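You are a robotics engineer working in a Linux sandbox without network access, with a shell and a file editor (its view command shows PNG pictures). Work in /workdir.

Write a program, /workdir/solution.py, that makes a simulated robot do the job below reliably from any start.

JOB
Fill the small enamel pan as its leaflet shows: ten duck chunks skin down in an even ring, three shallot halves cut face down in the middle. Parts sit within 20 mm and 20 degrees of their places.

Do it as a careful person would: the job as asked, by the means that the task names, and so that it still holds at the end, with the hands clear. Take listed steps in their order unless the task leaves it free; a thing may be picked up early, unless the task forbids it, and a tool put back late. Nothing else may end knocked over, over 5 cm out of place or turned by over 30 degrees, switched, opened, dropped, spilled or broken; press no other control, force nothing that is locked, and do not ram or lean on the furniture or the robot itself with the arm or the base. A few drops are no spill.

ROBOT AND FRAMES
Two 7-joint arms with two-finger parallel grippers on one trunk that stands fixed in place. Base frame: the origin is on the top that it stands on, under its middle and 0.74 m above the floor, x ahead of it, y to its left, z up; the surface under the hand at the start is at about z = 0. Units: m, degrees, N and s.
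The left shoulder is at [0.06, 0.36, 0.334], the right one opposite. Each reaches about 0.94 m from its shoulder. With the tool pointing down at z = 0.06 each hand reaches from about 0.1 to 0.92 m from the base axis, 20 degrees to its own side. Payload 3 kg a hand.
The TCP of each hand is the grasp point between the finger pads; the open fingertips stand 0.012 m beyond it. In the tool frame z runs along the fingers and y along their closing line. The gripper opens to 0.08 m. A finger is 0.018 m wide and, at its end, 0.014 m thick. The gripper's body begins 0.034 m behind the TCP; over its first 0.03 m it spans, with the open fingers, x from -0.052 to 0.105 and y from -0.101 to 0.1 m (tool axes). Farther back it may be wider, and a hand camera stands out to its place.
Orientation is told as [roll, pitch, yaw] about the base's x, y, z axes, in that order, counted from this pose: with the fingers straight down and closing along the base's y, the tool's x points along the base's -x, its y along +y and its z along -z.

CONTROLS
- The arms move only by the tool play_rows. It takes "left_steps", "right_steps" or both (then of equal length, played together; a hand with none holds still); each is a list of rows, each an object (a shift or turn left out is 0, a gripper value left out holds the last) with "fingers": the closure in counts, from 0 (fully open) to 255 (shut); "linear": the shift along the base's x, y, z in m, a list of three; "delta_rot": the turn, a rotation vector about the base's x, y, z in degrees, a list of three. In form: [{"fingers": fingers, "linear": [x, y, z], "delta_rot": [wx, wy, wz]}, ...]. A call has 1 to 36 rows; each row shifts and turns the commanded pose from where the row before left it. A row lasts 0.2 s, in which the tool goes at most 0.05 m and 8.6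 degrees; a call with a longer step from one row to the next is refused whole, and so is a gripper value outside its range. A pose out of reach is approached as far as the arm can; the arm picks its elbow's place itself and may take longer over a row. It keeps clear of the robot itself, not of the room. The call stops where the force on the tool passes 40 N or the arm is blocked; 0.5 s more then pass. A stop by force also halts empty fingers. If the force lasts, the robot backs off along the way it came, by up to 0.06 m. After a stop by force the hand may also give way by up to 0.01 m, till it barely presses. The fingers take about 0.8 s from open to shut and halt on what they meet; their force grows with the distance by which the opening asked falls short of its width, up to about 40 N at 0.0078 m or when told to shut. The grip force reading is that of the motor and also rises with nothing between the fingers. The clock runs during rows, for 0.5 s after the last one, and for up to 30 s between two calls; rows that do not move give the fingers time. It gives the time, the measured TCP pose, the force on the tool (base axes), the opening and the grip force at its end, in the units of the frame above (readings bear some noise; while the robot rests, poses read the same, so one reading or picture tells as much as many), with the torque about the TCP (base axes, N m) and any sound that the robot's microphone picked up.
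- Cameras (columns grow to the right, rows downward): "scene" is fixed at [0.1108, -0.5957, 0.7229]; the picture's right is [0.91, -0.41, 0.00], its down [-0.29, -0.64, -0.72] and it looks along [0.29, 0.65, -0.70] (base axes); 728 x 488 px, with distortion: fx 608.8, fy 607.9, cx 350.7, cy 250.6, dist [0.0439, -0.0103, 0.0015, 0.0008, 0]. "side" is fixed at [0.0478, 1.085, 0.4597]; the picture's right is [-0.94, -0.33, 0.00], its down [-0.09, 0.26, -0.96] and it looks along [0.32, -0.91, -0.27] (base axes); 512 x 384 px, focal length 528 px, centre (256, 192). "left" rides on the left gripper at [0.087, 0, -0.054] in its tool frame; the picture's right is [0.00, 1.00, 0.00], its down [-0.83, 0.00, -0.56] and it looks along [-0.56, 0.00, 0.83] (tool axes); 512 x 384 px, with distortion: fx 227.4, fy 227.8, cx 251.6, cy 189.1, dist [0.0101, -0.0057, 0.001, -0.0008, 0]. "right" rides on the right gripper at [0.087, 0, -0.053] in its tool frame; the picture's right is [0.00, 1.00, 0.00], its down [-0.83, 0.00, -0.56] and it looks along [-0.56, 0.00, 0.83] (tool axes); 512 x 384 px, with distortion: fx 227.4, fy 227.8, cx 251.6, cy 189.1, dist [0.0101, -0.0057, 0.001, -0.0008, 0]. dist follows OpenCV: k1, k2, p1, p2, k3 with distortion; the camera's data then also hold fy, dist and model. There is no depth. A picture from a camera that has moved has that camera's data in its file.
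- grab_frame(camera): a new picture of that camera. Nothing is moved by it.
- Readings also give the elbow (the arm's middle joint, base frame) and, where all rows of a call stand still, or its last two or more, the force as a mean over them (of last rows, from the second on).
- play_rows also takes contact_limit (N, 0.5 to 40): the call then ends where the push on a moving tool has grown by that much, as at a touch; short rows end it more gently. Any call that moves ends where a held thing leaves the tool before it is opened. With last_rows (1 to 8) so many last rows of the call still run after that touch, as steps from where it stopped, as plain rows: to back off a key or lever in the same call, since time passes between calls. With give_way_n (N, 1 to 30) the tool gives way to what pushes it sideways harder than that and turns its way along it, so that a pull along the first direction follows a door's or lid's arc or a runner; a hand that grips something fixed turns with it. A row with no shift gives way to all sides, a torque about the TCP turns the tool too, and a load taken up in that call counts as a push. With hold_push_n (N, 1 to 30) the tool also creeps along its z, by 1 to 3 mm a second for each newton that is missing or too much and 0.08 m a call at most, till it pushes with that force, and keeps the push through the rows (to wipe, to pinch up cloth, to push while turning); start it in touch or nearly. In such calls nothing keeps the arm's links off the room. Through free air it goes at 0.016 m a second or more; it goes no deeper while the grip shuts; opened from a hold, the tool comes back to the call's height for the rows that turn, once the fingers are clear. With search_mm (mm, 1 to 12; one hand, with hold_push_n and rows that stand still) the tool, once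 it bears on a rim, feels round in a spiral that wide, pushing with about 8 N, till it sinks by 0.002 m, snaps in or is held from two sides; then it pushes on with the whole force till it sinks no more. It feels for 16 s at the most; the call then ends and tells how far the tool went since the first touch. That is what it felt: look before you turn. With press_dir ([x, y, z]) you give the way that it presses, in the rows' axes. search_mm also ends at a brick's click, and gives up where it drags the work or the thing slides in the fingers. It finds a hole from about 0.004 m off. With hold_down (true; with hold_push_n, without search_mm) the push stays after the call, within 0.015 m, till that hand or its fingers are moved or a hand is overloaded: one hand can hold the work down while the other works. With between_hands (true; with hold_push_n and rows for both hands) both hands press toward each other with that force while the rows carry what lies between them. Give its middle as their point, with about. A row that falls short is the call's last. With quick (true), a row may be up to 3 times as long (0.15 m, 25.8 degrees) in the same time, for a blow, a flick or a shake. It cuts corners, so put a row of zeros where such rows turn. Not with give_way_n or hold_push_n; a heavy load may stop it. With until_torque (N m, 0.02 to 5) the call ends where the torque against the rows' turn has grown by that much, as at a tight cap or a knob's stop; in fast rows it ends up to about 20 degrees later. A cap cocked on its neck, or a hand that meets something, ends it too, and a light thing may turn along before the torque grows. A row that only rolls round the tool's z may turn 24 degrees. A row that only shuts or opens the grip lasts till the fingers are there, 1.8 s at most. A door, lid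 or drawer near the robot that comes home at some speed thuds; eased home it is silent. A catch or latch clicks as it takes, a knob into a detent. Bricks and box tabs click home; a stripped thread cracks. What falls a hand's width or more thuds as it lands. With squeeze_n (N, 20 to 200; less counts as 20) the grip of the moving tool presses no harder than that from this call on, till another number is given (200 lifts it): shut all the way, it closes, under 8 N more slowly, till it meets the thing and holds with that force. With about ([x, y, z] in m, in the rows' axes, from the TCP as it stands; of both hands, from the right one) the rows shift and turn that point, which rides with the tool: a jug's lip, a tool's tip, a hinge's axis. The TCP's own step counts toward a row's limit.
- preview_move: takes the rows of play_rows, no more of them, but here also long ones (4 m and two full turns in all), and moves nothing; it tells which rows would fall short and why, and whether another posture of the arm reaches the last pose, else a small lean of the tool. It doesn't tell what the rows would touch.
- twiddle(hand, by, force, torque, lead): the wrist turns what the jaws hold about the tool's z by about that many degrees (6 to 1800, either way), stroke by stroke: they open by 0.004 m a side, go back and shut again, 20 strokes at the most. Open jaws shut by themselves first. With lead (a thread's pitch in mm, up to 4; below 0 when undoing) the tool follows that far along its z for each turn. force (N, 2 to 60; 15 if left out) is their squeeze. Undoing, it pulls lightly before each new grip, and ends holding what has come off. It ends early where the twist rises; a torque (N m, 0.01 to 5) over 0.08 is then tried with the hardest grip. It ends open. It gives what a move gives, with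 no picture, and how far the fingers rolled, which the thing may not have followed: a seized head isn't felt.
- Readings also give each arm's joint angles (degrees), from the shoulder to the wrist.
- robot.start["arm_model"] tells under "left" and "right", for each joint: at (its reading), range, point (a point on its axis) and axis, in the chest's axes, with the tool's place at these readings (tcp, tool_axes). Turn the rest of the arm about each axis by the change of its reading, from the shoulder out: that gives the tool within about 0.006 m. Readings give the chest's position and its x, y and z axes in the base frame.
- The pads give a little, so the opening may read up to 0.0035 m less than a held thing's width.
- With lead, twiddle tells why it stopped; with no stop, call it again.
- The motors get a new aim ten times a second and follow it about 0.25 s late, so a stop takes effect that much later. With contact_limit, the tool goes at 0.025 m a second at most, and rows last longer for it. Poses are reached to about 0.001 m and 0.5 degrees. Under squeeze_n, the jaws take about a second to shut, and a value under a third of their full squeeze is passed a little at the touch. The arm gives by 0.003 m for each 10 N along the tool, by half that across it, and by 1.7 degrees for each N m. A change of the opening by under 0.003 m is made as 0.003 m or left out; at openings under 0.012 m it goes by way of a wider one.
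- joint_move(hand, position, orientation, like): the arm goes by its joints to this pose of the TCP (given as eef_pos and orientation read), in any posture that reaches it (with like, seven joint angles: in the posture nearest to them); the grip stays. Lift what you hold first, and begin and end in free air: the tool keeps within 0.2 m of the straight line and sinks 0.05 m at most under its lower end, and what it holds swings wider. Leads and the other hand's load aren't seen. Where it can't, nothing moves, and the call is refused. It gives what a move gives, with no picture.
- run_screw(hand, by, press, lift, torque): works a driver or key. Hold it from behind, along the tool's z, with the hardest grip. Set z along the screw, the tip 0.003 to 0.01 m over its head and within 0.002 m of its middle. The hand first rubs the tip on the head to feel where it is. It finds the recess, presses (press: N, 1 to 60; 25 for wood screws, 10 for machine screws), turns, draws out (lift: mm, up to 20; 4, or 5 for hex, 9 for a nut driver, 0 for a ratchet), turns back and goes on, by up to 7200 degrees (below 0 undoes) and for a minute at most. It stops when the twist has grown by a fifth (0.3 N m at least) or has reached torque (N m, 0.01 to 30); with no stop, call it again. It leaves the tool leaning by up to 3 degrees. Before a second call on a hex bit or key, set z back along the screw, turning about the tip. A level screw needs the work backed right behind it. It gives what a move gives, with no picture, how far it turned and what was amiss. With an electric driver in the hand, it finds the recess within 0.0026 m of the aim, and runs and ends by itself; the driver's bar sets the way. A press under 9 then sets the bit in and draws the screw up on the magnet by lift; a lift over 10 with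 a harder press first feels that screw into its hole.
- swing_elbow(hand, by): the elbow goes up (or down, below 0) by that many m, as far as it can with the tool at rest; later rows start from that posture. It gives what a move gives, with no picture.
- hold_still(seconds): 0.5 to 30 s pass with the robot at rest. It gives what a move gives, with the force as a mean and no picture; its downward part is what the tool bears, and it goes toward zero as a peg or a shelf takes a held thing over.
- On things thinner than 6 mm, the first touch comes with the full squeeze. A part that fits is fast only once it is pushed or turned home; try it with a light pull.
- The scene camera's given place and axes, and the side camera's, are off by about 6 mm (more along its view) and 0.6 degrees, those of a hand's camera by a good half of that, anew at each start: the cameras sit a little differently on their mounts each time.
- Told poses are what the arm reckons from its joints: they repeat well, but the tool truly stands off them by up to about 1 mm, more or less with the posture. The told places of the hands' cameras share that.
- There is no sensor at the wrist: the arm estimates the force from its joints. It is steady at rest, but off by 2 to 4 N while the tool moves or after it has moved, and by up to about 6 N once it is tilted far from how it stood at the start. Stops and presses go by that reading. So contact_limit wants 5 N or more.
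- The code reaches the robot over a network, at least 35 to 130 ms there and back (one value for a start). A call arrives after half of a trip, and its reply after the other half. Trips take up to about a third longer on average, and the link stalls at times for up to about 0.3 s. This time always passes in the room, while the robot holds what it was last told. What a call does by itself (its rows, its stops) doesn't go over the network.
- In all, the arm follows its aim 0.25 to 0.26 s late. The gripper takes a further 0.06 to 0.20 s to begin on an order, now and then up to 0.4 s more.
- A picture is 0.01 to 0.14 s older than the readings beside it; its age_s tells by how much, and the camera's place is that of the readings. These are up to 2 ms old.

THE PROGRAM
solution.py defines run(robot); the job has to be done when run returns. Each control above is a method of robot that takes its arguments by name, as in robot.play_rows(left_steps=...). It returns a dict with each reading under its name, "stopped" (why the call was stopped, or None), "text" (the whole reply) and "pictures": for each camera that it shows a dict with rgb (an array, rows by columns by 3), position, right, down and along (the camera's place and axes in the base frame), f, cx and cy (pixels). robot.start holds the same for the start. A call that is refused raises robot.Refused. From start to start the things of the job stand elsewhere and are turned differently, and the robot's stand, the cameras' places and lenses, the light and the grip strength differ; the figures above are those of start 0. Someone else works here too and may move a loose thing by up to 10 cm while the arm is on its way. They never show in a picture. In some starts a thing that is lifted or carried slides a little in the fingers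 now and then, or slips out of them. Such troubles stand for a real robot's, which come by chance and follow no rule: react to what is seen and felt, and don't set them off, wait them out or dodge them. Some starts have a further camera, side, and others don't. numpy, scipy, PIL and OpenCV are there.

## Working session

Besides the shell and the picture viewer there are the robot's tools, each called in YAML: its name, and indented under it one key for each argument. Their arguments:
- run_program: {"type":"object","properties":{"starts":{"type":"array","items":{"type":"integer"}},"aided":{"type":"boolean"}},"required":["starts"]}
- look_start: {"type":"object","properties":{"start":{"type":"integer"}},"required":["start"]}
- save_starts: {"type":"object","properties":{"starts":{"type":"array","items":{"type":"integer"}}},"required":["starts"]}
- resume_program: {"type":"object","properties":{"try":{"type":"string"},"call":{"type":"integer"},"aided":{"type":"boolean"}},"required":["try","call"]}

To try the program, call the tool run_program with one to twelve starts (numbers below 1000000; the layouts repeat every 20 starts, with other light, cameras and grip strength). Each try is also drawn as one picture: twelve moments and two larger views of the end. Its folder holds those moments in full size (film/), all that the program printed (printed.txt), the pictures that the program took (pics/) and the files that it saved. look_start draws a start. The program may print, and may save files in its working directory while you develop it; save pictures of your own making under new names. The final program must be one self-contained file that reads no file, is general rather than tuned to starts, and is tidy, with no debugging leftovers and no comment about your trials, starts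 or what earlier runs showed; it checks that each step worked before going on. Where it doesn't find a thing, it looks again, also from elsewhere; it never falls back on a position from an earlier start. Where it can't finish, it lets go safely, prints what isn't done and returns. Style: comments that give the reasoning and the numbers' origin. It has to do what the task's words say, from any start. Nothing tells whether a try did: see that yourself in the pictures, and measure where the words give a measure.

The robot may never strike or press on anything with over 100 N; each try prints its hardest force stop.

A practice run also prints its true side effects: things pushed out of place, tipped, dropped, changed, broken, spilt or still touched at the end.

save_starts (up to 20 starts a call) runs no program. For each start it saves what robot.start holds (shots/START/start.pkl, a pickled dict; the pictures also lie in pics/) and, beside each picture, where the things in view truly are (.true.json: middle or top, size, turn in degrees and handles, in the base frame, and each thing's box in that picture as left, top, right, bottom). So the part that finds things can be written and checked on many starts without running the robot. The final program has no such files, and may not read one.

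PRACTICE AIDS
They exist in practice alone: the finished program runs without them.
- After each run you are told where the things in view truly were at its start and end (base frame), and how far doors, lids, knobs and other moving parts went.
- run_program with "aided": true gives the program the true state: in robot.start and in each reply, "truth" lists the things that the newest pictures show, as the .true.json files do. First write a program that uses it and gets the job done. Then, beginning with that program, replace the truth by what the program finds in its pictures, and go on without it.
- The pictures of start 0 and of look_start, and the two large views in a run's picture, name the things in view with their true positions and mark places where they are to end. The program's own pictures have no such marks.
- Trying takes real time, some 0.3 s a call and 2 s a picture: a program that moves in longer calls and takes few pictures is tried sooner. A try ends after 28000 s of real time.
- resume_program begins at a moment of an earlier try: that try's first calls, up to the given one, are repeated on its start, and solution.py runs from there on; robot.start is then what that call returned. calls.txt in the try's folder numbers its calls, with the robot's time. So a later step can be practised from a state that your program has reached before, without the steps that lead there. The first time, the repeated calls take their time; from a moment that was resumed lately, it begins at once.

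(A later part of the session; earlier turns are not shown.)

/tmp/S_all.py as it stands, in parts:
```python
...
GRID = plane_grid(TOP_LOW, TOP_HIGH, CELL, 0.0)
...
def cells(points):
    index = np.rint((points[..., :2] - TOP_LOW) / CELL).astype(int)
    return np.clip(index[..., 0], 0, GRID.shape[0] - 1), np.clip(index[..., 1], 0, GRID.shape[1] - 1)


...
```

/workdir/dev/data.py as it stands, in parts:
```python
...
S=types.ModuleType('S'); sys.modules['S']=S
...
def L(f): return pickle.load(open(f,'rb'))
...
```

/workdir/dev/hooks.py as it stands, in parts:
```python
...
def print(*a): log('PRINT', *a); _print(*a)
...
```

run_program:
  starts: [43,45,46,47,49,57]
  aided: true

```text
start 43: the program ran to its end; ended at 1044 s after 571 calls; force stops 0; side effects: none; picture: runs/017_start43/film.png
truly, at the start (base frame, m): small enamel pan middle [0.347, -0.001, 0.022], turned -87.0 degrees; smoked duck chunk middle [0.249, 0.226, 0.022], turned 99.0 degrees; smoked duck chunk middle [0.286, 0.174, 0.022], turned -81.0 degrees; smoked duck chunk middle [0.323, 0.226, 0.022], turned 90.0 degrees; smoked duck chunk middle [0.36, 0.174, 0.022], turned 84.0 degrees; smoked duck chunk middle [0.397, 0.226, 0.022], turned -102.0 degrees; smoked duck chunk middle [0.434, 0.174, 0.022], turned 87.0 degrees; smoked duck chunk middle [0.219, -0.238, 0.022], turned 88.0 degrees; smoked duck chunk middle [0.256, -0.186, 0.022], turned -103.0 degrees; smoked duck chunk middle [0.293, -0.238, 0.022], turned 77.0 degrees; smoked duck chunk middle [0.33, -0.186, 0.022], turned 104.0 degrees; halved shallot middle [0.367, -0.238, 0.02], turned 90.0 degrees; halved shallot middle [0.404, -0.186, 0.02], turned 140.0 degrees; halved shallot middle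 [0.446, -0.25, 0.02], turned 85.0 degrees; duck pan leaflet middle [0.631, 0.029, 0.133], turned -87.0 degrees; pasta press leaflet middle [0.619, -0.49, 0.133], turned -90.0 degrees
truly, at the end (base frame, m): small enamel pan middle [0.347, -0.001, 0.022], turned -87.0 degrees; smoked duck chunk middle [0.417, -0.022, 0.018], turned -105.0 degrees; smoked duck chunk middle [0.392, -0.057, 0.018], turned -141.0 degrees; smoked duck chunk middle [0.276, 0.016, 0.018], turned -105.0 degrees; smoked duck chunk middle [0.302, 0.056, 0.018], turned 39.0 degrees; smoked duck chunk middle [0.415, 0.024, 0.018], turned -69.0 degrees; smoked duck chunk middle [0.343, 0.072, 0.018], turned -177.0 degrees; smoked duck chunk middle [0.279, -0.026, 0.018], turned -69.0 degrees; smoked duck chunk middle [0.307, -0.062, 0.018], turned -33.0 degrees; smoked duck chunk middle [0.387, 0.06, 0.018], turned -33.0 degrees; smoked duck chunk middle [0.353, -0.073, 0.018], turned 3.0 degrees; halved shallot middle [0.335, -0.023, 0.015], turned 108.0 degrees; halved shallot middle [0.371, 0.001, 0.015], turned 142.0 degrees; halved shallot middle [0.335, 0.018, 0.015], turned 88.0 degrees; duck pan leaflet middle [0.631, 0.029, 0.133], turned -87.0 degrees; pasta press leaflet middle [0.619, -0.49, 0.133], turned -90.0 degrees

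start 45: the program ran to its end; ended at 1193 s after 625 calls; force stops 0; side effects: none; picture: runs/017_start45/film.png
truly, at the start (base frame, m): small enamel pan middle [0.356, 0.1, 0.022], turned -88.0 degrees; smoked duck chunk middle [0.241, 0.325, 0.022], turned 101.0 degrees; smoked duck chunk middle [0.28, 0.274, 0.022], turned -79.0 degrees; smoked duck chunk middle [0.315, 0.328, 0.022], turned 93.0 degrees; smoked duck chunk middle [0.354, 0.278, 0.022], turned 87.0 degrees; smoked duck chunk middle [0.389, 0.332, 0.022], turned -100.0 degrees; smoked duck chunk middle [0.428, 0.281, 0.022], turned 89.0 degrees; smoked duck chunk middle [0.25, -0.134, 0.022], turned 85.0 degrees; smoked duck chunk middle [0.289, -0.083, 0.022], turned -105.0 degrees; smoked duck chunk middle [0.324, -0.136, 0.022], turned 75.0 degrees; smoked duck chunk middle [0.363, -0.086, 0.022], turned 102.0 degrees; halved shallot middle [0.398, -0.139, 0.02], turned 88.0 degrees; halved shallot middle [0.437, -0.089, 0.02], turned 138.0 degrees; halved shallot middle [0.472, -0.142, 0.02], turned -172.0 degrees; duck pan leaflet middle [0.629, 0.127, 0.133], turned -90.0 degrees; wire smoker grid middle [0.397, 0.462, 0.015], turned -90.0 degrees
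truly, at the end (base frame, m): small enamel pan middle [0.356, 0.1, 0.022], turned -88.0 degrees; smoked duck chunk middle [0.288, 0.075, 0.018], turned -70.0 degrees; smoked duck chunk middle [0.287, 0.119, 0.018], turned -106.0 degrees; smoked duck chunk middle [0.398, 0.158, 0.018], turned 146.0 degrees; smoked duck chunk middle [0.427, 0.079, 0.018], turned -106.0 degrees; smoked duck chunk middle [0.312, 0.157, 0.018], turned -142.0 degrees; smoked duck chunk middle [0.424, 0.125, 0.018], turned -70.0 degrees; smoked duck chunk middle [0.36, 0.027, 0.018], turned -178.0 degrees; smoked duck chunk middle [0.402, 0.042, 0.018], turned -142.0 degrees; smoked duck chunk middle [0.354, 0.171, 0.018], turned 2.0 degrees; smoked duck chunk middle [0.317, 0.037, 0.018], turned -34.0 degrees; halved shallot middle [0.345, 0.076, 0.015], turned 82.0 degrees; halved shallot middle [0.342, 0.12, 0.015], turned 139.0 degrees; halved shallot middle [0.38, 0.1, 0.015], turned -171.0 degrees; duck pan leaflet middle [0.629, 0.127, 0.133], turned -90.0 degrees; wire smoker grid middle [0.397, 0.462, 0.015], turned -90.0 degrees
Looking again: the right hand did not arrive (stopped in row 24 (right hand): the held thing left the tool; the commanded pose is now the measured one).

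start 46: the program ran to its end; ended at 1220 s after 638 calls; force stops 0; side effects: none; picture: runs/017_start46/film.png
truly, at the start (base frame, m): small enamel pan middle [0.332, -0.007, 0.022], turned -88.0 degrees; smoked duck chunk middle [0.184, 0.236, 0.022], turned 96.0 degrees; smoked duck chunk middle [0.218, 0.182, 0.022], turned -84.0 degrees; smoked duck chunk middle [0.258, 0.232, 0.022], turned 87.0 degrees; smoked duck chunk middle [0.292, 0.178, 0.022], turned 81.0 degrees; smoked duck chunk middle [0.332, 0.228, 0.022], turned -105.0 degrees; smoked duck chunk middle [0.366, 0.174, 0.022], turned 84.0 degrees; smoked duck chunk middle [0.245, -0.244, 0.022], turned 87.0 degrees; smoked duck chunk middle [0.283, -0.193, 0.022], turned -104.0 degrees; smoked duck chunk middle [0.319, -0.245, 0.022], turned 76.0 degrees; smoked duck chunk middle [0.357, -0.194, 0.022], turned 103.0 degrees; halved shallot middle [0.393, -0.247, 0.02], turned 89.0 degrees; halved shallot middle [0.431, -0.195, 0.02], turned 139.0 degrees; halved shallot middle [0.462, -0.275, 0.02], turned 24.0 degrees; duck pan leaflet middle [0.615, 0.023, 0.133], turned -90.0 degrees; pasta press leaflet middle [0.619, -0.49, 0.133], turned -90.0 degrees
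truly, at the end (base frame, m): small enamel pan middle [0.332, -0.007, 0.022], turned -88.0 degrees; smoked duck chunk middle [0.288, 0.05, 0.018], turned -142.0 degrees; smoked duck chunk middle [0.401, -0.029, 0.018], turned -106.0 degrees; smoked duck chunk middle [0.376, -0.066, 0.018], turned -143.0 degrees; smoked duck chunk middle [0.263, 0.011, 0.018], turned -106.0 degrees; smoked duck chunk middle [0.402, 0.016, 0.018], turned -70.0 degrees; smoked duck chunk middle [0.374, 0.053, 0.018], turned -35.0 degrees; smoked duck chunk middle [0.291, -0.067, 0.018], turned 146.0 degrees; smoked duck chunk middle [0.336, -0.08, 0.018], turned 1.0 degrees; smoked duck chunk middle [0.264, -0.03, 0.018], turned 109.0 degrees; smoked duck chunk middle [0.332, 0.065, 0.018], turned 2.0 degrees; halved shallot middle [0.321, -0.029, 0.015], turned 152.0 degrees; halved shallot middle [0.319, 0.014, 0.015], turned 140.0 degrees; halved shallot middle [0.357, -0.007, 0.015], turned 25.0 degrees; duck pan leaflet middle [0.615, 0.023, 0.133], turned -90.0 degrees; pasta press leaflet middle [0.619, -0.49, 0.133], turned -90.0 degrees
Looking again: the right hand did not arrive (out of reach).

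start 47: the program ran to its end; ended at 1190 s after 625 calls; force stops 0; side effects: none; picture: runs/017_start47/film.png
truly, at the start (base frame, m): small enamel pan middle [0.36, 0.0, 0.022], turned -90.0 degrees; smoked duck chunk middle [0.236, 0.224, 0.022], turned 99.0 degrees; smoked duck chunk middle [0.273, 0.172, 0.022], turned -81.0 degrees; smoked duck chunk middle [0.31, 0.224, 0.022], turned 91.0 degrees; smoked duck chunk middle [0.347, 0.172, 0.022], turned 84.0 degrees; smoked duck chunk middle [0.384, 0.225, 0.022], turned -102.0 degrees; smoked duck chunk middle [0.421, 0.173, 0.022], turned 87.0 degrees; smoked duck chunk middle [0.265, -0.235, 0.022], turned 88.0 degrees; smoked duck chunk middle [0.301, -0.183, 0.022], turned -102.0 degrees; smoked duck chunk middle [0.339, -0.234, 0.022], turned 78.0 degrees; smoked duck chunk middle [0.375, -0.181, 0.022], turned 105.0 degrees; halved shallot middle [0.412, -0.233, 0.02], turned 91.0 degrees; halved shallot middle [0.449, -0.18, 0.02], turned 141.0 degrees; halved shallot middle [0.486, -0.232, 0.02], turned -169.0 degrees; duck pan leaflet middle [0.629, 0.0, 0.133], turned -90.0 degrees; narrow walnut board middle [0.347, 0.198, 0.005], turned -90.0 degrees
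truly, at the end (base frame, m): small enamel pan middle [0.36, 0.0, 0.022], turned -90.0 degrees; smoked duck chunk middle [0.29, 0.02, 0.018], turned -108.0 degrees; smoked duck chunk middle [0.316, 0.057, 0.018], turned -143.0 degrees; smoked duck chunk middle [0.431, 0.021, 0.018], turned -72.0 degrees; smoked duck chunk middle [0.402, -0.06, 0.018], turned 36.0 degrees; smoked duck chunk middle [0.293, -0.024, 0.018], turned -72.0 degrees; smoked duck chunk middle [0.429, -0.025, 0.018], turned 72.0 degrees; smoked duck chunk middle [0.402, 0.06, 0.018], turned 144.0 degrees; smoked duck chunk middle [0.359, -0.073, 0.018], turned 0.0 degrees; smoked duck chunk middle [0.318, -0.059, 0.018], turned 144.0 degrees; smoked duck chunk middle [0.361, 0.072, 0.018], turned 0.0 degrees; halved shallot middle [0.349, 0.019, 0.015], turned 151.0 degrees; halved shallot middle [0.348, -0.022, 0.015], turned 136.0 degrees; halved shallot middle [0.382, 0.0, 0.015], turned -168.0 degrees; duck pan leaflet middle [0.629, 0.0, 0.133], turned -90.0 degrees; press barrel middle [0.435, -0.36, 0.038], turned -90.0 degrees
Looking again: the fingers closed to 0.000 m on a chunk.

start 49: the program ran to its end; ended at 1189 s after 649 calls; force stops 0; side effects: none; picture: runs/017_start49/film.png
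truly, at the start (base frame, m): small enamel pan middle [0.36, 0.0, 0.022], turned -90.0 degrees; smoked duck chunk middle [0.226, 0.216, 0.022], turned 102.0 degrees; smoked duck chunk middle [0.266, 0.166, 0.022], turned -78.0 degrees; smoked duck chunk middle [0.3, 0.221, 0.022], turned 94.0 degrees; smoked duck chunk middle [0.34, 0.171, 0.022], turned 88.0 degrees; smoked duck chunk middle [0.374, 0.225, 0.022], turned -99.0 degrees; smoked duck chunk middle [0.414, 0.176, 0.022], turned 90.0 degrees; smoked duck chunk middle [0.249, -0.226, 0.022], turned 87.0 degrees; smoked duck chunk middle [0.286, -0.174, 0.022], turned -103.0 degrees; smoked duck chunk middle [0.323, -0.226, 0.022], turned 77.0 degrees; smoked duck chunk middle [0.36, -0.174, 0.022], turned 104.0 degrees; halved shallot middle [0.397, -0.226, 0.02], turned 90.0 degrees; halved shallot middle [0.434, -0.174, 0.02], turned 140.0 degrees; halved shallot middle [0.471, -0.226, 0.02], turned -170.0 degrees; duck pan leaflet middle [0.636, -0.006, 0.133], turned -90.0 degrees; narrow walnut board middle [0.36, -0.2, 0.005], turned -90.0 degrees
truly, at the end (base frame, m): small enamel pan middle [0.36, 0.0, 0.022], turned -90.0 degrees; smoked duck chunk middle [0.429, 0.023, 0.018], turned -72.0 degrees; smoked duck chunk middle [0.291, 0.022, 0.018], turned -108.0 degrees; smoked duck chunk middle [0.429, -0.021, 0.018], turned -108.0 degrees; smoked duck chunk middle [0.36, -0.072, 0.018], turned -180.0 degrees; smoked duck chunk middle [0.403, -0.058, 0.018], turned 37.0 degrees; smoked duck chunk middle [0.318, 0.06, 0.018], turned 36.0 degrees; smoked duck chunk middle [0.316, -0.059, 0.018], turned 144.0 degrees; smoked duck chunk middle [0.29, -0.022, 0.018], turned -71.0 degrees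; smoked duck chunk middle [0.402, 0.058, 0.018], turned 144.0 degrees; smoked duck chunk middle [0.36, 0.073, 0.018], turned 0.0 degrees; halved shallot middle [0.347, -0.022, 0.015], turned 120.0 degrees; halved shallot middle [0.347, 0.021, 0.015], turned 140.0 degrees; halved shallot middle [0.384, 0.0, 0.015], turned -169.0 degrees; duck pan leaflet middle [0.636, -0.006, 0.133], turned -90.0 degrees; narrow walnut board middle [0.36, -0.2, 0.005], turned -90.0 degrees
Looking again: a chunk is no longer where it was.

start 57: the program ran to its end; ended at 1732 s after 952 calls; force stops 0; side effects: none; picture: runs/017_start57/film.png
truly, at the start (base frame, m): small enamel pan middle [0.311, 0.096, 0.022], turned -90.0 degrees; smoked duck chunk middle [0.23, 0.334, 0.022], turned 97.0 degrees; smoked duck chunk middle [0.266, 0.281, 0.022], turned -82.0 degrees; smoked duck chunk middle [0.304, 0.332, 0.022], turned 89.0 degrees; smoked duck chunk middle [0.34, 0.28, 0.022], turned 83.0 degrees; smoked duck chunk middle [0.378, 0.331, 0.022], turned -104.0 degrees; smoked duck chunk middle [0.414, 0.278, 0.022], turned 86.0 degrees; smoked duck chunk middle [0.236, -0.125, 0.022], turned 82.0 degrees; smoked duck chunk middle [0.278, -0.077, 0.022], turned -108.0 degrees; smoked duck chunk middle [0.31, -0.132, 0.022], turned 72.0 degrees; smoked duck chunk middle [0.351, -0.084, 0.022], turned 98.0 degrees; halved shallot middle [0.383, -0.139, 0.02], turned 84.0 degrees; halved shallot middle [0.425, -0.091, 0.02], turned 134.0 degrees; halved shallot middle [0.527, -0.147, 0.01], turned 180.0 degrees; duck pan leaflet middle [0.629, 0.1, 0.133], turned -90.0 degrees; wire smoker grid middle [0.397, 0.462, 0.015], turned -90.0 degrees
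truly, at the end (base frame, m): small enamel pan middle [0.311, 0.096, 0.022], turned -90.0 degrees; smoked duck chunk middle [0.23, 0.334, 0.022], turned 97.0 degrees; smoked duck chunk middle [0.266, 0.281, 0.022], turned -82.0 degrees; smoked duck chunk middle [0.304, 0.332, 0.022], turned 89.0 degrees; smoked duck chunk middle [0.34, 0.28, 0.022], turned 83.0 degrees; smoked duck chunk middle [0.378, 0.331, 0.022], turned -104.0 degrees; smoked duck chunk middle [0.414, 0.278, 0.022], turned 86.0 degrees; smoked duck chunk middle [0.236, -0.125, 0.022], turned 82.0 degrees; smoked duck chunk middle [0.278, -0.077, 0.022], turned -108.0 degrees; smoked duck chunk middle [0.31, -0.132, 0.022], turned 72.0 degrees; smoked duck chunk middle [0.351, -0.084, 0.022], turned 98.0 degrees; halved shallot middle [0.297, 0.071, 0.015], turned 85.0 degrees; halved shallot middle [0.334, 0.095, 0.015], turned 136.0 degrees; halved shallot middle [0.527, -0.147, 0.01], turned 180.0 degrees; duck pan leaflet middle [0.629, 0.1, 0.133], turned -90.0 degrees; wire smoker grid middle [0.397, 0.462, 0.015], turned -90.0 degrees
Looking again: the hand touched something over a shallot.
Looking again: the hand touched something over a shallot.
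Looking again: the hand touched something over a shallot.
Looking again: the hand touched something over a shallot.
Looking again: the hand touched something over a shallot.
Looking again: the hand touched something over a shallot.
Looking again: the hand touched something over a shallot.
Looking again: the hand touched something over a shallot.
Looking again: the hand touched something over a shallot.
Looking again: the hand touched something over a shallot.
Looking again: the hand touched something over a shallot.
Looking again: the hand touched something over a shallot.
Looking again: the hand touched something over a shallot.
Looking again: the hand touched something over a shallot.
Not done: 1 of the 3 shallot places in the pan are not seen to be filled.
Not done: 10 of the 10 chunk places in the pan are not seen to be filled.
```

```bash
cd /workdir; sh dev/sum.sh runs/017_start4*; grep -E "PLAN|lower|see|SURVEY" runs/017_start57/log.txt | cut -c1-190 | head -70
```

```text
== runs/017_start43: 23 plans, 4 unreachable, lowest elbow elbow 0.43
[72|171] SURVEY v24 [1.   0.99] [1.05 0.95] [ 0.3466 -0.0002] 3.0000 13 {'shallot': 3, 'chunk': 10}  min m 2.4 []
[284|274]   unreachable [322, 228, 28, 180, -20] [346, 227, 30, 140, 44] 18 right hand would fall short: row 16, 17, 18 (row 16: the arm would meet the other arm; short by 0.083 m and 0.0 degrees; another posture of the arm reache
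[442|377]   unreachable [322, 228, 28, 180, -16] [305, 187, 30, 120, 48] 18 right hand would fall short: row 11, 12, 16, 17, 18 (row 11: the arm would meet the other arm; short by 0.005 m and 8.0 degrees; another posture of the ar
[727|538]   unreachable [219, -236, 28, -182, -20] [345, -212, 30, -160, 44] 18 left hand would fall short: row 16, 17, 18 (row 16: the arm would meet the other arm; short by 0.085 m and 0.0 degrees; another posture of the arm rea
[731|542]   unreachable [219, -236, 28, -182, -24] [305, -215, 30, -120, 40] 18 left hand would fall short: row 11, 12, 13, 14, 15, 16, 17 (row 11: the arm would meet the other arm; short by 0.003 m and 4.0 degrees; another postur
[1005|763] SURVEY v107 [1.   0.99] [1.05 0.95] [ 0.3467 -0.0005] 3.0000 13 {}  min m 1.4 []
== runs/017_start45: 24 plans, 1 unreachable, lowest elbow elbow 0.35
[77|180] SURVEY v24 [1.01 0.91] [1.01 0.92] [0.3562 0.0989] 2.0000 13 {'shallot': 3, 'chunk': 10}  min m 2.5 []
[304|284]    STOP right stopped in row 24 (right hand): the held thing left the tool; the commanded pose is now the measured one [390, -121, 115, 120, 3] [-0.8, 0.2, -0.8] 0.0166
[304|284] PRINT Looking again: the right hand did not arrive (stopped in row 24 (right hand): the held thing left the tool; the commanded pose is now the measured one).
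[388|382] SURVEY v63 [1.01 0.91] [1.01 0.92] [0.3562 0.0989] 2.0000 13 {'chunk': 9}  min m 1.8 []
[499|429]   unreachable [289, -83, 28, -16, -12] [265, -103, 30, -100, 52] 18 left hand would fall short: row 11 (row 11: the arm would meet the other arm; short by 0.0 m and 7.0 degrees; another posture of the arm reaches the las
[1018|722] PLAN v103 right chunk tip1 pan0 cost 1.05 open 0.045 [389, 331, 28, -12, -24] [3, 20, 89] -> [271, 306, 30, -20, 40] [5, 11, 64] [0.69 0.  ] elbow 0.44
[1153|873] SURVEY v132 [1.01 0.91] [1.01 0.92] [0.3562 0.0989] 2.0000 13 {}  min m 1.2 []
== runs/017_start46: 24 plans, 3 unreachable, lowest elbow elbow 0.43
[77|178] SURVEY v24 [1.   1.02] [1.03 1.  ] [ 0.3325 -0.0072] 1.5000 13 {'shallot': 3, 'chunk': 10}  min m 2.4 []
[481|388]   unreachable [229, 196, 32, 64, 0] [377, -65, 28, 38, 0] 14 right hand would fall short: row 2, 3, 4, 5, 6 (row 2: the arm would meet the other arm; short by 0.162 m and 0.0 degrees; another posture of the arm reaches t
[481|388]   unreachable [229, 196, 32, 64, 0] [259, 196, 340, 64, 0] 4 right hand would fall short: row 2, 3, 4 (row 2: the arm would meet the other arm; short by 0.162 m and 0.0 degrees; another posture of the arm reaches the las
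[817|570]   unreachable [320, -245, 28, -194, -16] [359, -226, 30, -160, 48] 18 left hand would fall short: row 16, 17, 18 (row 16: the arm would meet the other arm; short by 0.066 m and 0.0 degrees; another posture of the arm rea
[820|575] PLAN v73 left chunk tip1 pan0 cost 1.09 open 0.038 [320, -245, 28, -194, -16] [1, 27, 93] -> [402, -199, 30, -140, 48] [5, 8, 59] [0.   0.01] elbow 0.53
[896|620] PLAN v78 right chunk tip-1 pan0 cost 1.12 open 0.043 [189, 236, 28, 4, 40] [2, 13, 70] -> [276, 224, 33, 0, -24] [9, 25, 64] [0. 0.] elbow 0.50
[916|631] PRINT Looking again: the right hand did not arrive (out of reach).
[999|747] SURVEY v103 [1.   1.02] [1.03 1.  ] [ 0.3324 -0.0073] 1.5000 13 {'chunk': 1}  min m 1.9 []
[1180|894] SURVEY v132 [1.   1.02] [1.03 1.  ] [ 0.3323 -0.0074] 1.5000 13 {}  min m 1.7 []
== runs/017_start47: 24 plans, 2 unreachable, lowest elbow elbow 0.43
[78|177] SURVEY v24 [1.02 0.99] [0.98 1.02] [ 0.3606 -0.0001] 0.0000 13 {'shallot': 3, 'chunk': 10}  min m 2.2 []
[282|267]   lower 0.0049 [-0.2, 0.2, 0.0] 0.0223 touch [60, 29, -4, 130, 5, 20, -128]
[514|400]   lower 0.0043 [-0.1, 0.3, 1.5] 0.0223 touch [45, 30, 1, 129, -2, 21, -60]
[667|481]   unreachable [384, 224, 28, -14, -16] [374, 213, 30, 140, 48] 20 right hand would fall short: row 18, 19, 20 (row 18: the arm would meet the other arm; short by 0.059 m and 0.0 degrees; another posture of the arm reache
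[753|527] PRINT Looking again: the fingers closed to 0.000 m on a chunk.
[831|621] SURVEY v93 [1.02 0.99] [0.98 1.02] [ 0.3606 -0.0003] 0.0000 13 {'chunk': 3}  min m 1.6 []
[939|675]   unreachable [265, -235, 28, -184, -16] [346, -227, 30, -140, 48] 18 left hand would fall short: row 16, 17, 18 (row 16: the arm would meet the other arm; short by 0.071 m and 0.0 degrees; another posture of the arm rea
[1150|863] SURVEY v132 [1.02 0.99] [0.98 1.02] [ 0.3605 -0.0001] 0.0000 13 {}  min m 1.3 []
== runs/017_start49: 25 plans, 4 unreachable, lowest elbow elbow 0.42
[74|185] SURVEY v24 [1.04 0.93] [1.02 0.97] [ 0.3594 -0.0003] 0.0000 13 {'shallot': 3, 'chunk': 10}  min m 2.7 []
[357|329]   unreachable [299, 220, 28, 184, -16] [373, 226, 30, 160, 48] 18 right hand would fall short: row 16, 17, 18 (row 16: the arm would meet the other arm; short by 0.062 m and 0.0 degrees; another posture of the arm reache
[370|339]   see v43 NONE chunk [-7, -13, 1] [-62, 74, 62] m0.0 ERR [66, -9, 1] 115
[370|339] PRINT Looking again: a chunk is no longer where it was.
[439|437] SURVEY v68 [1.04 0.93] [1.02 0.97] [ 0.3593 -0.0002] 0.0000 13 {'chunk': 8}  min m 1.6 []
[548|482]   unreachable [249, -226, 28, -184, -20] [359, -212, 30, -160, 44] 18 left hand would fall short: row 16, 17, 18 (row 16: the arm would meet the other arm; short by 0.075 m and 0.0 degrees; another posture of the arm rea
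[553|488]   unreachable [249, -226, 28, -184, -20] [347, -187, 30, -120, 44] 18 left hand would fall short: row 16, 17, 18 (row 16: the arm would meet the other arm; short by 0.074 m and 0.0 degrees; another posture of the arm rea
[756|604]   lower 0.0041 [-0.4, -0.3, 0.7] 0.0224 touch [60, 22, -1, 145, 2, 13, -14]
[844|654]   unreachable [265, 166, 28, 10, -16] [305, 173, 30, 120, 48] 18 right hand would fall short: row 11, 16, 17, 18 (row 11: the arm would meet the other arm; short by 0.004 m and 6.0 degrees; another posture of the arm rea
[992|740] PLAN v103 right chunk tip0 pan0 cost 1.53 open 0.045 [451, 224, 31, -4, 0] [6, 30, 78] -> [434, 224, 31, -20, 0] [9, 22, 95] [0. 0.] elbow 0.55
[1150|892] SURVEY v134 [1.04 0.93] [1.02 0.97] [ 0.3593 -0.0003] 0.0000 13 {}  min m 1.3 []
[73|187] SURVEY v24 [0.98 1.04] [0.98 1.01] [0.3112 0.0955] 0.5000 13 {'shallot': 3, 'chunk': 10} m [2.8, 2.8, 1.6, 3.3, 3.2, 3.2, 3.1, 3.1, 3.0, 3.0, 2.8, 2.8, 2.5] ['[0, 1, 0] 0', '[0, 1, 
[108|197] PLAN v24 right shallot tip0 pan1 cost -0.37 open 0.047 [425, -90, 25, 0, 0] [3, 21, 73] -> [336, 96, 20, 0, 0] [3, 13, 97] [0. 0.] elbow 0.53
[112|198]   see v24 OK shallot [2, 1, 0] [0, 0, 0] m2.7 ERR [2, 2, 0] 0
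[119|200]   lower 0.0006 [-0.6, -0.9, -0.8] 0.0469  [30, 24, 5, 143, -11, 13, 45]
[130|206]   lower 0.0017 [-0.9, -0.6, 1.2] 0.0298 touch [47, 32, 10, 128, -15, 21, 68]
[134|207]   see v26 OK shallot [0, 1, 0] [0, 0, 0] m2.1 ERR [2, 2, 0] 0
[141|211] PLAN v27 right shallot tip0 pan1 cost -0.35 open 0.047 [383, -138, 25, 60, 0] [3, 25, 77] -> [299, 74, 20, 60, 0] [3, 14, 97] [0.02 0.  ] elbow 0.56
[144|212]   see v27 OK shallot [2, 1, 0] [0, 0, 0] m2.8 ERR [2, 2, 0] 0
[150|214]   lower -0.0003 [-1.4, -0.2, 0.9] 0.0468  [23, 20, 7, 154, -20, 7, -11]
[161|219]   lower 0.0006 [0.7, 0.7, 2.3] 0.0304  [42, 30, 15, 135, -26, 18, 20]
[166|221]   see v29 OK shallot [-1, 0, 0] [0, 0, 0] m2.3 ERR [1, 3, 0] 0
[172|225] PLAN v30 right shallot tip0 pan1 cost 1.55 open 0.045 [521, -146, 17, 0, -12] [-1, 6, 37] -> [301, 112, 24, 121, -6] [6, 22, 100] [0.16 0.  ] elbow 0.57
[176|226]   see v30 OK shallot [3, 0, 0] [0, 0, 0] m2.5 ERR [3, 1, 0] 0
[180|228]   lower 0.0201 [-1.8, -0.3, 0.2] 0.0464 touch [28, 27, -6, 138, -28, 4, 50]
[249|311] SURVEY v55 [0.98 1.04] [0.98 1.01] [0.3111 0.0952] 0.0000 13 {'shallot': 1, 'chunk': 10} m [2.2, 2.2, 1.6, 3.4, 3.4, 3.2, 3.2, 3.0, 2.9, 2.9, 2.9, 2.9, 2.8] ['[0, 2, 0] 0', '[0, 2,
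[287|322] PLAN v55 left shallot tip0 pan1 cost 0.14 open 0.045 [521, -146, 17, -180, 12] [3, 6, 48] -> [301, 112, 24, -60, 6] [5, 22, 99] [0. 0.] elbow 0.57
[292|324]   see v55 OK shallot [-2, -1, 0] [0, 0, 0] m2.9 ERR [-2, 0, 0] 0
[297|326]   lower 0.0119 [-2.9, 2.8, 3.9] 0.0450 touch [50, 46, -2, 99, -16, 27, -117]
[368|429] SURVEY v80 [0.98 1.04] [0.98 1.01] [0.311  0.0952] 0.0000 13 {'shallot': 1, 'chunk': 10} m [2.1, 2.1, 1.7, 3.3, 3.2, 3.2, 3.1, 3.1, 3.1, 3.0, 2.9, 2.9, 2.7] ['[0, 2, 0] 0', '[0, 2,
[409|441] PLAN v80 left shallot tip0 pan1 cost 2.03 open 0.045 [521, -146, 17, 0, -12] [-1, 5, 34] -> [296, 119, 26, -45, 0] [9, 15, 103] [0.   0.24] elbow 0.49
[414|442]   see v80 OK shallot [1, -1, 0] [0, 0, 0] m2.5 ERR [1, 0, 0] 0
[418|444]   lower 0.0177 [-1.6, 1.6, -0.3] 0.0450 touch [55, 46, -7, 99, -9, 28, 58]
[487|526] SURVEY v105 [0.98 1.04] [0.98 1.01] [0.3112 0.0956] 0.5000 13 {'shallot': 1, 'chunk': 10} m [2.2, 2.2, 1.6, 3.3, 3.3, 3.2, 3.2, 3.1, 3.0, 3.0, 2.9, 2.8, 2.5] ['[0, 2, 0] 0', '[0, 2
[528|537] PLAN v105 left shallot tip0 pan1 cost 2.38 open 0.040 [524, -146, 18, 0, -24] [-1, 10, 56] -> [300, 116, 26, -224, -12] [7, 19, 88] [0.32 0.03] elbow 0.49
[532|539]   see v105 OK shallot [0, -1, 0] [0, 0, 0] m2.5 ERR [0, 0, 0] 0
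[536|540]   lower 0.0190 [-1.0, 4.8, 2.2] 0.0400 touch [62, 46, -15, 103, -27, 19, 78]
[606|632] SURVEY v130 [0.98 1.04] [0.98 1.01] [0.3111 0.0951] 0.0000 13 {'shallot': 1, 'chunk': 10} m [2.2, 2.2, 1.5, 3.4, 3.3, 3.2, 3.2, 2.9, 2.9, 2.9, 2.9, 2.8, 2.7] ['[0, 2, 0] 0', '[0, 2
[645|643] PLAN v130 right shallot tip0 pan1 cost 0.34 open 0.045 [521, -146, 17, 180, 12] [3, 6, 50] -> [295, 120, 24, 135, 6] [6, 12, 100] [0.16 0.  ] elbow 0.50
[649|644]   see v130 OK shallot [0, 0, 0] [0, 0, 0] m2.8 ERR [0, 1, 0] 0
[654|646]   lower 0.0152 [-0.5, 1.0, 0.7] 0.0450 touch [29, 28, -7, 138, -26, 3, -131]
[726|742] SURVEY v155 [0.98 1.04] [0.98 1.01] [0.3111 0.0949] 0.0000 13 {'shallot': 1, 'chunk': 10} m [2.1, 2.1, 1.7, 3.2, 3.2, 3.2, 3.2, 3.1, 3.1, 3.0, 3.0, 2.9, 2.7] ['[0, 2, 0] 0', '[0, 2
[766|753] PLAN v155 right shallot tip0 pan1 cost 2.94 open 0.045 [521, -146, 17, 0, -16] [-1, 8, 42] -> [302, 111, 22, 120, -16] [3, 11, 89] [0.86 0.01] elbow 0.51
[770|755]   see v155 OK shallot [2, 0, 0] [0, 0, 0] m2.4 ERR [2, 1, 0] 0
[776|756]   lower 0.0164 [-0.9, 0.3, 2.4] 0.0450 touch [33, 29, -14, 137, -47, -1, 70]
[845|854] SURVEY v180 [0.98 1.04] [0.98 1.01] [0.3112 0.0953] 0.5000 13 {'shallot': 1, 'chunk': 10} m [2.2, 2.2, 1.7, 3.3, 3.3, 3.2, 3.1, 3.1, 3.0, 3.0, 2.8, 2.8, 2.6] ['[0, 2, 0] 0', '[0, 2
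[883|866] PLAN v180 left shallot tip0 pan1 cost 2.34 open 0.045 [520, -146, 18, -180, 24] [-1, 4, 57] -> [302, 110, 23, -60, 24] [3, 13, 88] [0.32 0.  ] elbow 0.53
[887|868]   see v180 OK shallot [-2, -1, 0] [0, 0, 0] m3.0 ERR [-2, 0, 0] 0
[893|869]   lower 0.0081 [-2.2, 4.2, 2.8] 0.0450 touch [55, 46, -8, 102, -39, 20, -94]
[967|934] SURVEY v205 [0.98 1.04] [0.98 1.01] [0.311  0.0952] 0.5000 13 {'shallot': 1, 'chunk': 10} m [2.2, 2.2, 1.5, 3.4, 3.3, 3.3, 3.2, 2.9, 2.9, 2.9, 2.8, 2.8, 2.7] ['[0, 2, 0] 0', '[0, 2
[1006|944] PLAN v205 right shallot tip0 pan1 cost 0.82 open 0.045 [522, -146, 16, 180, 8] [3, 5, 39] -> [295, 120, 23, 136, 4] [5, 11, 99] [0.66 0.  ] elbow 0.49
[1010|945]   see v205 OK shallot [-1, 0, 0] [0, 0, 0] m2.8 ERR [-1, 1, 0] 0
[1015|946]   lower 0.0128 [-1.0, 0.0, -0.2] 0.0444 touch [28, 28, -4, 138, -13, 8, -143]
[1087|1014] SURVEY v230 [0.98 1.04] [0.98 1.01] [0.311  0.0951] 0.0000 13 {'shallot': 1, 'chunk': 10} m [2.1, 2.1, 1.7, 3.2, 3.2, 3.2, 3.1, 3.1, 3.1, 3.0, 3.0, 2.9, 2.6] ['[0, 2, 0] 0', '[0,
[1122|1024] PLAN v230 left shallot tip0 pan1 cost 2.99 open 0.045 [521, -146, 17, 0, -16] [-1, 10, 43] -> [296, 119, 28, -45, 0] [11, 17, 105] [0.93 0.23] elbow 0.51
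[1127|1026]   see v230 OK shallot [1, 0, 0] [0, 0, 0] m2.4 ERR [1, 1, 0] 0
[1131|1027]   lower 0.0149 [-1.1, 1.4, 3.5] 0.0450 touch [57, 46, -9, 101, -15, 24, 65]
[1201|1096] SURVEY v255 [0.98 1.04] [0.98 1.01] [0.3113 0.0953] 0.5000 13 {'shallot': 1, 'chunk': 10} m [2.2, 2.2, 1.6, 3.3, 3.3, 3.2, 3.1, 3.1, 3.0, 3.0, 2.8, 2.8, 2.6] ['[0, 2, 0] 0', '[0,
[1242|1106] PLAN v255 left shallot tip0 pan1 cost 2.90 open 0.040 [523, -146, 18, -180, 28] [-1, 12, 67] -> [301, 113, 23, -60, 28] [3, 10, 85] [0.69 0.  ] elbow 0.49
[1247|1108]   see v255 OK shallot [-2, -1, 0] [0, 0, 0] m3.0 ERR [-2, 0, 0] 0
[1251|1109]   lower 0.0135 [-0.3, 4.6, 1.2] 0.0400 touch [59, 46, -12, 102, -43, 19, -89]
[1323|1181] SURVEY v280 [0.98 1.04] [0.98 1.01] [0.311  0.0951] 0.5000 13 {'shallot': 1, 'chunk': 10} m [2.2, 2.2, 1.6, 3.4, 3.3, 3.3, 3.2, 2.9, 2.9, 2.9, 2.9, 2.8, 2.7] ['[0, 2, 0] 0', '[0,
[1359|1191] PLAN v280 right shallot tip0 pan1 cost 1.05 open 0.045 [522, -146, 16, 0, -8] [3, 5, 39] -> [301, 112, 23, 120, -4] [4, 19, 99] [0.92 0.  ] elbow 0.49
[1363|1192]   see v280 OK shallot [3, 0, 0] [0, 0, 0] m2.5 ERR [3, 1, 0] 0
[1369|1194]   lower 0.0194 [-1.3, 0.5, 1.2] 0.0449 touch [25, 27, -2, 137, -17, 9, 40]
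[1437|1261] SURVEY v305 [0.98 1.04] [0.98 1.01] [0.311  0.0954] 0.0000 13 {'shallot': 1, 'chunk': 10} m [2.1, 2.1, 1.7, 3.2, 3.2, 3.2, 3.2, 3.2, 3.1, 3.0, 2.9, 2.9, 2.7] ['[0, 2, 0] 0', '[0,
[1472|1270] PLAN v305 left shallot tip0 pan1 cost 2.58 open 0.045 [522, -146, 16, 0, -8] [0, 5, 27] -> [296, 120, 24, -45, 0] [7, 13, 101] [1.24 0.25] elbow 0.51
[1477|1272]   see v305 OK shallot [1, -1, 0] [0, 0, 0] m2.6 ERR [1, 0, 0] 0
[1481|1273]   lower 0.0151 [-2.3, 1.4, 2.2] 0.0450 touch [53, 47, -5, 97, -5, 31, 54]
[1550|1338] SURVEY v330 [0.98 1.04] [0.98 1.01] [0.3112 0.0952] 0.5000 13 {'shallot': 1, 'chunk': 10} m [2.2, 2.2, 1.6, 3.3, 3.3, 3.2, 3.1, 3.1, 3.0, 3.0, 2.8, 2.8, 2.6] ['[0, 2, 0] 0', '[0,
[1589|1348] PLAN v330 right shallot tip0 pan1 cost 2.63 open 0.045 [520, -146, 18, 180, 24] [1, 6, 58] -> [295, 120, 27, 136, 12] [9, 13, 101] [1.79 0.  ] elbow 0.49
[1593|1350]   see v330 OK shallot [0, 0, 0] [0, 0, 0] m2.9 ERR [0, 1, 0] 0
[1600|1352]   lower 0.0070 [-1.3, -1.5, 1.4] 0.0453 touch [21, 30, -3, 129, -106, 7, -56]
[1672|1427] SURVEY v355 [0.98 1.04] [0.98 1.01] [0.3111 0.0953] 0.0000 13 {'shallot': 1, 'chunk': 10} m [2.2, 2.2, 1.6, 3.4, 3.4, 3.3, 3.2, 3.0, 2.9, 2.8, 2.8, 2.8, 2.7] ['[0, 2, 0] 0', '[0,
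[1710|1437] PLAN v355 left shallot tip0 pan1 cost 1.11 open 0.045 [522, -146, 16, -180, 8] [3, 6, 40] -> [301, 112, 23, -60, 4] [4, 19, 99] [0.99 0.01] elbow 0.56
[1715|1438]   see v355 OK shallot [-2, -1, 0] [0, 0, 0] m2.8 ERR [-2, 0, 0] 0
[1720|1440]   lower 0.0104 [-0.8, 1.9, 2.6] 0.0449 touch [49, 47, 0, 97, -11, 31, -122]
[1732|1444] PRINT Not done: 1 of the 3 shallot places in the pan are not seen to be filled.
[1732|1444] PRINT Not done: 10 of the 10 chunk places in the pan are not seen to be filled.
```

```bash
cd /workdir && python3 - <<'E'
import sys; sys.path.insert(0,'dev')
from pdata import *
seen=set()
for k in range(0,31):
    for t in L(f'runs/017_start57/v{k:03d}.pkl')['truth']:
        if 'chunk' not in t['name'] and (t['name'],tuple(t['centre'])) not in seen:
            seen.add((t['name'],tuple(t['centre']))); print({a:b for a,b in t.items() if a!='box'})
d=L('runs/017_start57/scene024.pkl'); c=d['clutter']
np.set_printoptions(linewidth=250)
i0,j0=S.cells(np.array([0.505,-0.205]))
print('    ',np.round(S.GRID[0,j0:j0+60:2,1]*1000).astype(int))
for i in range(i0,i0+30): print(int(round(S.GRID[i,0,0]*1000)),np.round(c[i,j0:j0+60:2]*1000).astype(int))
E
ls runs/017_start57/film runs/017_start57/pics | head -30
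```

```text
{'name': 'small enamel pan', 'centre': [0.311, 0.096, 0.022], 'size': [0.238, 0.296, 0.044], 'yaw': -90.0, 'tilt': 0, 'foot_top_z': [0.0, 0.045], 'handles': [[0.17, 0.095, 0.038], [0.452, 0.096, 0.038]]}
{'name': 'halved shallot', 'centre': [0.383, -0.139, 0.02], 'size': [0.033, 0.033, 0.02], 'yaw': 84.0, 'tilt': 0, 'foot_top_z': [0.01, 0.03]}
{'name': 'halved shallot', 'centre': [0.425, -0.091, 0.02], 'size': [0.033, 0.033, 0.02], 'yaw': 134.0, 'tilt': 0, 'foot_top_z': [0.01, 0.03]}
{'name': 'halved shallot', 'centre': [0.527, -0.147, 0.01], 'size': [0.033, 0.033, 0.02], 'yaw': 180.0, 'tilt': 0, 'foot_top_z': [0.0, 0.02]}
{'name': 'lid knob', 'centre': [0.233, 0.398, 0.014], 'size': [0.036, 0.036, 0.028], 'yaw': 90.0, 'tilt': 0, 'foot_top_z': [0.0, 0.028]}
{'name': 'narrow walnut board', 'centre': [0.34, 0.306, 0.005], 'size': [0.108, 0.28, 0.01], 'yaw': -91.0, 'tilt': 0, 'foot_top_z': [0.0, 0.01]}
{'name': 'wire smoker grid', 'centre': [0.397, 0.462, 0.015], 'size': [0.127, 0.197, 0.03], 'yaw': -90.0, 'tilt': 0, 'foot_top_z': [0.0, 0.03]}
{'name': 'duck pan leaflet', 'centre': [0.629, 0.1, 0.133], 'size': [0.42, 0.193, 0.265], 'yaw': -90.0, 'tilt': 0, 'foot_top_z': [0.0, 0.265]}
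{'name': 'narrow walnut board', 'centre': [0.349, -0.11, 0.005], 'size': [0.108, 0.28, 0.01], 'yaw': -96.0, 'tilt': 0, 'foot_top_z': [0.0, 0.01]}
{'name': 'press barrel', 'centre': [0.435, -0.26, 0.038], 'size': [0.058, 0.058, 0.075], 'yaw': -90.0, 'tilt': 0, 'foot_top_z': [0.0, 0.075]}
{'name': 'slotted bronze die', 'centre': [0.33, -0.22, 0.009], 'size': [0.05, 0.05, 0.018], 'yaw': -90.0, 'tilt': 0, 'foot_top_z': [0.0, 0.018]}
{'name': 'four-hole die', 'centre': [0.245, -0.22, 0.009], 'size': [0.05, 0.05, 0.018], 'yaw': -90.0, 'tilt': 0, 'foot_top_z': [0.0, 0.018]}
{'name': 'pasta dough', 'centre': [0.265, -0.3, 0.025], 'size': [0.039, 0.039, 0.05], 'yaw': 90.0, 'tilt': 0, 'foot_top_z': [0.0, 0.05]}
{'name': 'press bridge', 'centre': [0.25, -0.405, 0.007], 'size': [0.14, 0.028, 0.014], 'yaw': -90.0, 'tilt': 0, 'foot_top_z': [0.0, 0.014]}
{'name': 'pasta press leaflet', 'centre': [0.619, -0.39, 0.133], 'size': [0.42, 0.193, 0.265], 'yaw': -90.0, 'tilt': 0, 'foot_top_z': [0.0, 0.265]}
{'name': 'halved shallot', 'centre': [0.334, 0.095, 0.099], 'size': [0.033, 0.033, 0.02], 'yaw': 135.0, 'tilt': 1, 'foot_top_z': [0.089, 0.109]}
{'name': 'halved shallot', 'centre': [0.334, 0.095, 0.015], 'size': [0.033, 0.033, 0.02], 'yaw': 136.0, 'tilt': 0, 'foot_top_z': [0.005, 0.025]}
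{'name': 'halved shallot', 'centre': [0.298, 0.071, 0.101], 'size': [0.033, 0.033, 0.02], 'yaw': 85.0, 'tilt': 0, 'foot_top_z': [0.091, 0.111]}
{'name': 'halved shallot', 'centre': [0.297, 0.071, 0.015], 'size': [0.033, 0.033, 0.02], 'yaw': 85.0, 'tilt': 0, 'foot_top_z': [0.005, 0.025]}
     [-204 -200 -196 -192 -188 -184 -180 -176 -172 -168 -164 -160 -156 -152 -148 -144 -140 -136 -132 -128 -124 -120 -116 -112 -108 -104 -100  -96  -92  -88]
504 [0 0 0 0 0 0 0 0 0 0 0 0 0 0 0 0 0 0 0 0 0 0 0 0 0 0 0 0 0 0]
506 [0 0 0 0 0 0 0 0 0 0 0 0 0 0 0 0 0 0 0 0 0 0 0 0 0 0 0 0 0 0]
508 [0 0 0 0 0 0 0 0 0 0 0 0 0 0 0 0 0 0 0 0 0 0 0 0 0 0 0 0 0 0]
510 [0 0 0 0 0 0 0 0 0 0 0 0 0 0 0 0 0 0 0 0 0 0 0 0 0 0 0 0 0 0]
512 [0 0 0 0 0 0 0 0 0 0 0 0 0 0 0 0 0 0 0 0 0 0 0 0 0 0 0 0 0 0]
514 [0 0 0 0 0 0 0 0 0 0 0 0 0 0 0 0 0 0 0 0 0 0 0 0 0 0 0 0 0 0]
516 [0 0 0 0 0 0 0 0 0 0 0 0 0 0 0 0 0 0 0 0 0 0 0 0 0 0 0 0 0 0]
518 [0 0 0 0 0 0 0 0 0 0 0 0 0 0 0 0 0 0 0 0 0 0 0 0 0 0 0 0 0 0]
520 [0 0 0 0 0 0 0 0 0 0 0 0 0 0 0 0 0 0 0 0 0 0 0 0 0 0 0 0 0 0]
522 [0 0 0 0 0 0 0 0 0 0 0 0 0 0 0 0 0 0 0 0 0 0 0 0 0 0 0 0 0 0]
524 [0 0 0 0 0 0 0 0 0 0 0 0 0 0 0 0 0 0 0 0 0 0 0 0 0 0 0 0 0 0]
526 [0 0 0 0 0 0 0 0 0 0 0 0 0 0 0 0 0 0 0 0 0 0 0 0 0 0 0 0 0 0]
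528 [0 0 0 0 0 0 0 0 0 0 0 0 0 0 0 0 0 0 0 0 0 0 0 0 0 0 0 0 0 0]
530 [ 0  0  0  0  0 16  0  0  0  0  0  0  0  0  0  0  0  0  0  0  0  0  0  0  0  0  0  0  0  0]
532 [ 0  0  0  0 16 16 16  0  0  0  0  0  0  0  0  0  0  0  0  0  0  0  0  0  0  0  0  0  0  0]
534 [16  0  0  0 16 22 16  0  0  0  0  0  0  0  0  0  0  0  0  0  0  0  0  0  0  0  0  0  0  0]
536 [16 16  0 16 28 28 22  0  0  0  0  0  0  0  0  0  0  0  0  0  0  0  0  0 16  0  0  0  0  0]
538 [19 28 34 31 28 28 28  0  0  0  0  0  0  0  0  0  0  0  0  0  0  0  0 16 16 16  0  0  0  0]
540 [31 52 34 34 37 37 28  0  0  0  0  0  0  0  0  0  0  0  0  0  0  0  0 16 28 16  0  0  0  0]
542 [61 61 52 37 37 37 37  0  0  0  0  0  0  0  0  0  0  0  0  0  0  0  0 28 28 28 16  0  0  0]
544 [70 70 52 37 37 37 37 37  0  0  0  0  0  0  0  0  0  0  0  0  0  0 28 28 28 28 28  0  0  0]
546 [70 70 52 37 40 49 46 37  0  0  0  0  0  0  0  0  0  0  0  0  0  0 28 28 28 28 28 28 40 52]
548 [73 73 28 31 49 49 49 46  0  0  0  0  0  0  0  0  0  0  0  0  0  0 37 37 37 37 37 40 52 58]
550 [73 73 25 28 49 55 49 49 37  0  0  0  0  0  0  0  0  0  0  0  0 37 37 37 37 37 37 49 58 70]
552 [73 73 25 46 55 58 58 49 46  0  0  0  0  0  0  0  0  0  0  0  0 37 37 49 49 40 43 49 61 76]
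554 [85 73 43 52 58 58 58 49 46  0  0  0  0  0  0  0  0  0  0  0  0 37 49 49 49 49 49 52 67 79]
556 [85 73 73 58 58 67 58 58 46  0  0  0  0  0  0  0  0  0  0  0  0 37 49 49 49 49 49 58 70 85]
558 [85 73 73 73 70 67 67 58  0  0  0  0  0  0  0  0  0  0 13  0  0 37 49 49 58 58 58 61 76 88]
560 [ 85  76  73  73  73  73  67  58   0   0   0   0   0   0   0   0   0  13  13  13   0   0  49  58  58  58  58  67  76 178]
562 [ 85  82  73  73  73  82  73  58   0   0   0   0   0   0   0   0   0  13  13  13   0   0  49  58  67  58  58  67 178 265]
runs/017_start57/film:
00_0s.png
01_40s.png
02_119s.png
03_169s.png
04_235s.png
05_350s.png
06_577s.png
07_843s.png
08_1054s.png
09_1242s.png
10_1548s.png
11_1732s.png

runs/017_start57/pics:
000_left.json
000_left.png
000_right.json
000_right.png
000_scene.json
000_scene.png
000_side.json
000_side.png
008_left.json
008_left.png
011_left.json
011_left.png
013_left.json
013_left.png
015_left.json
```

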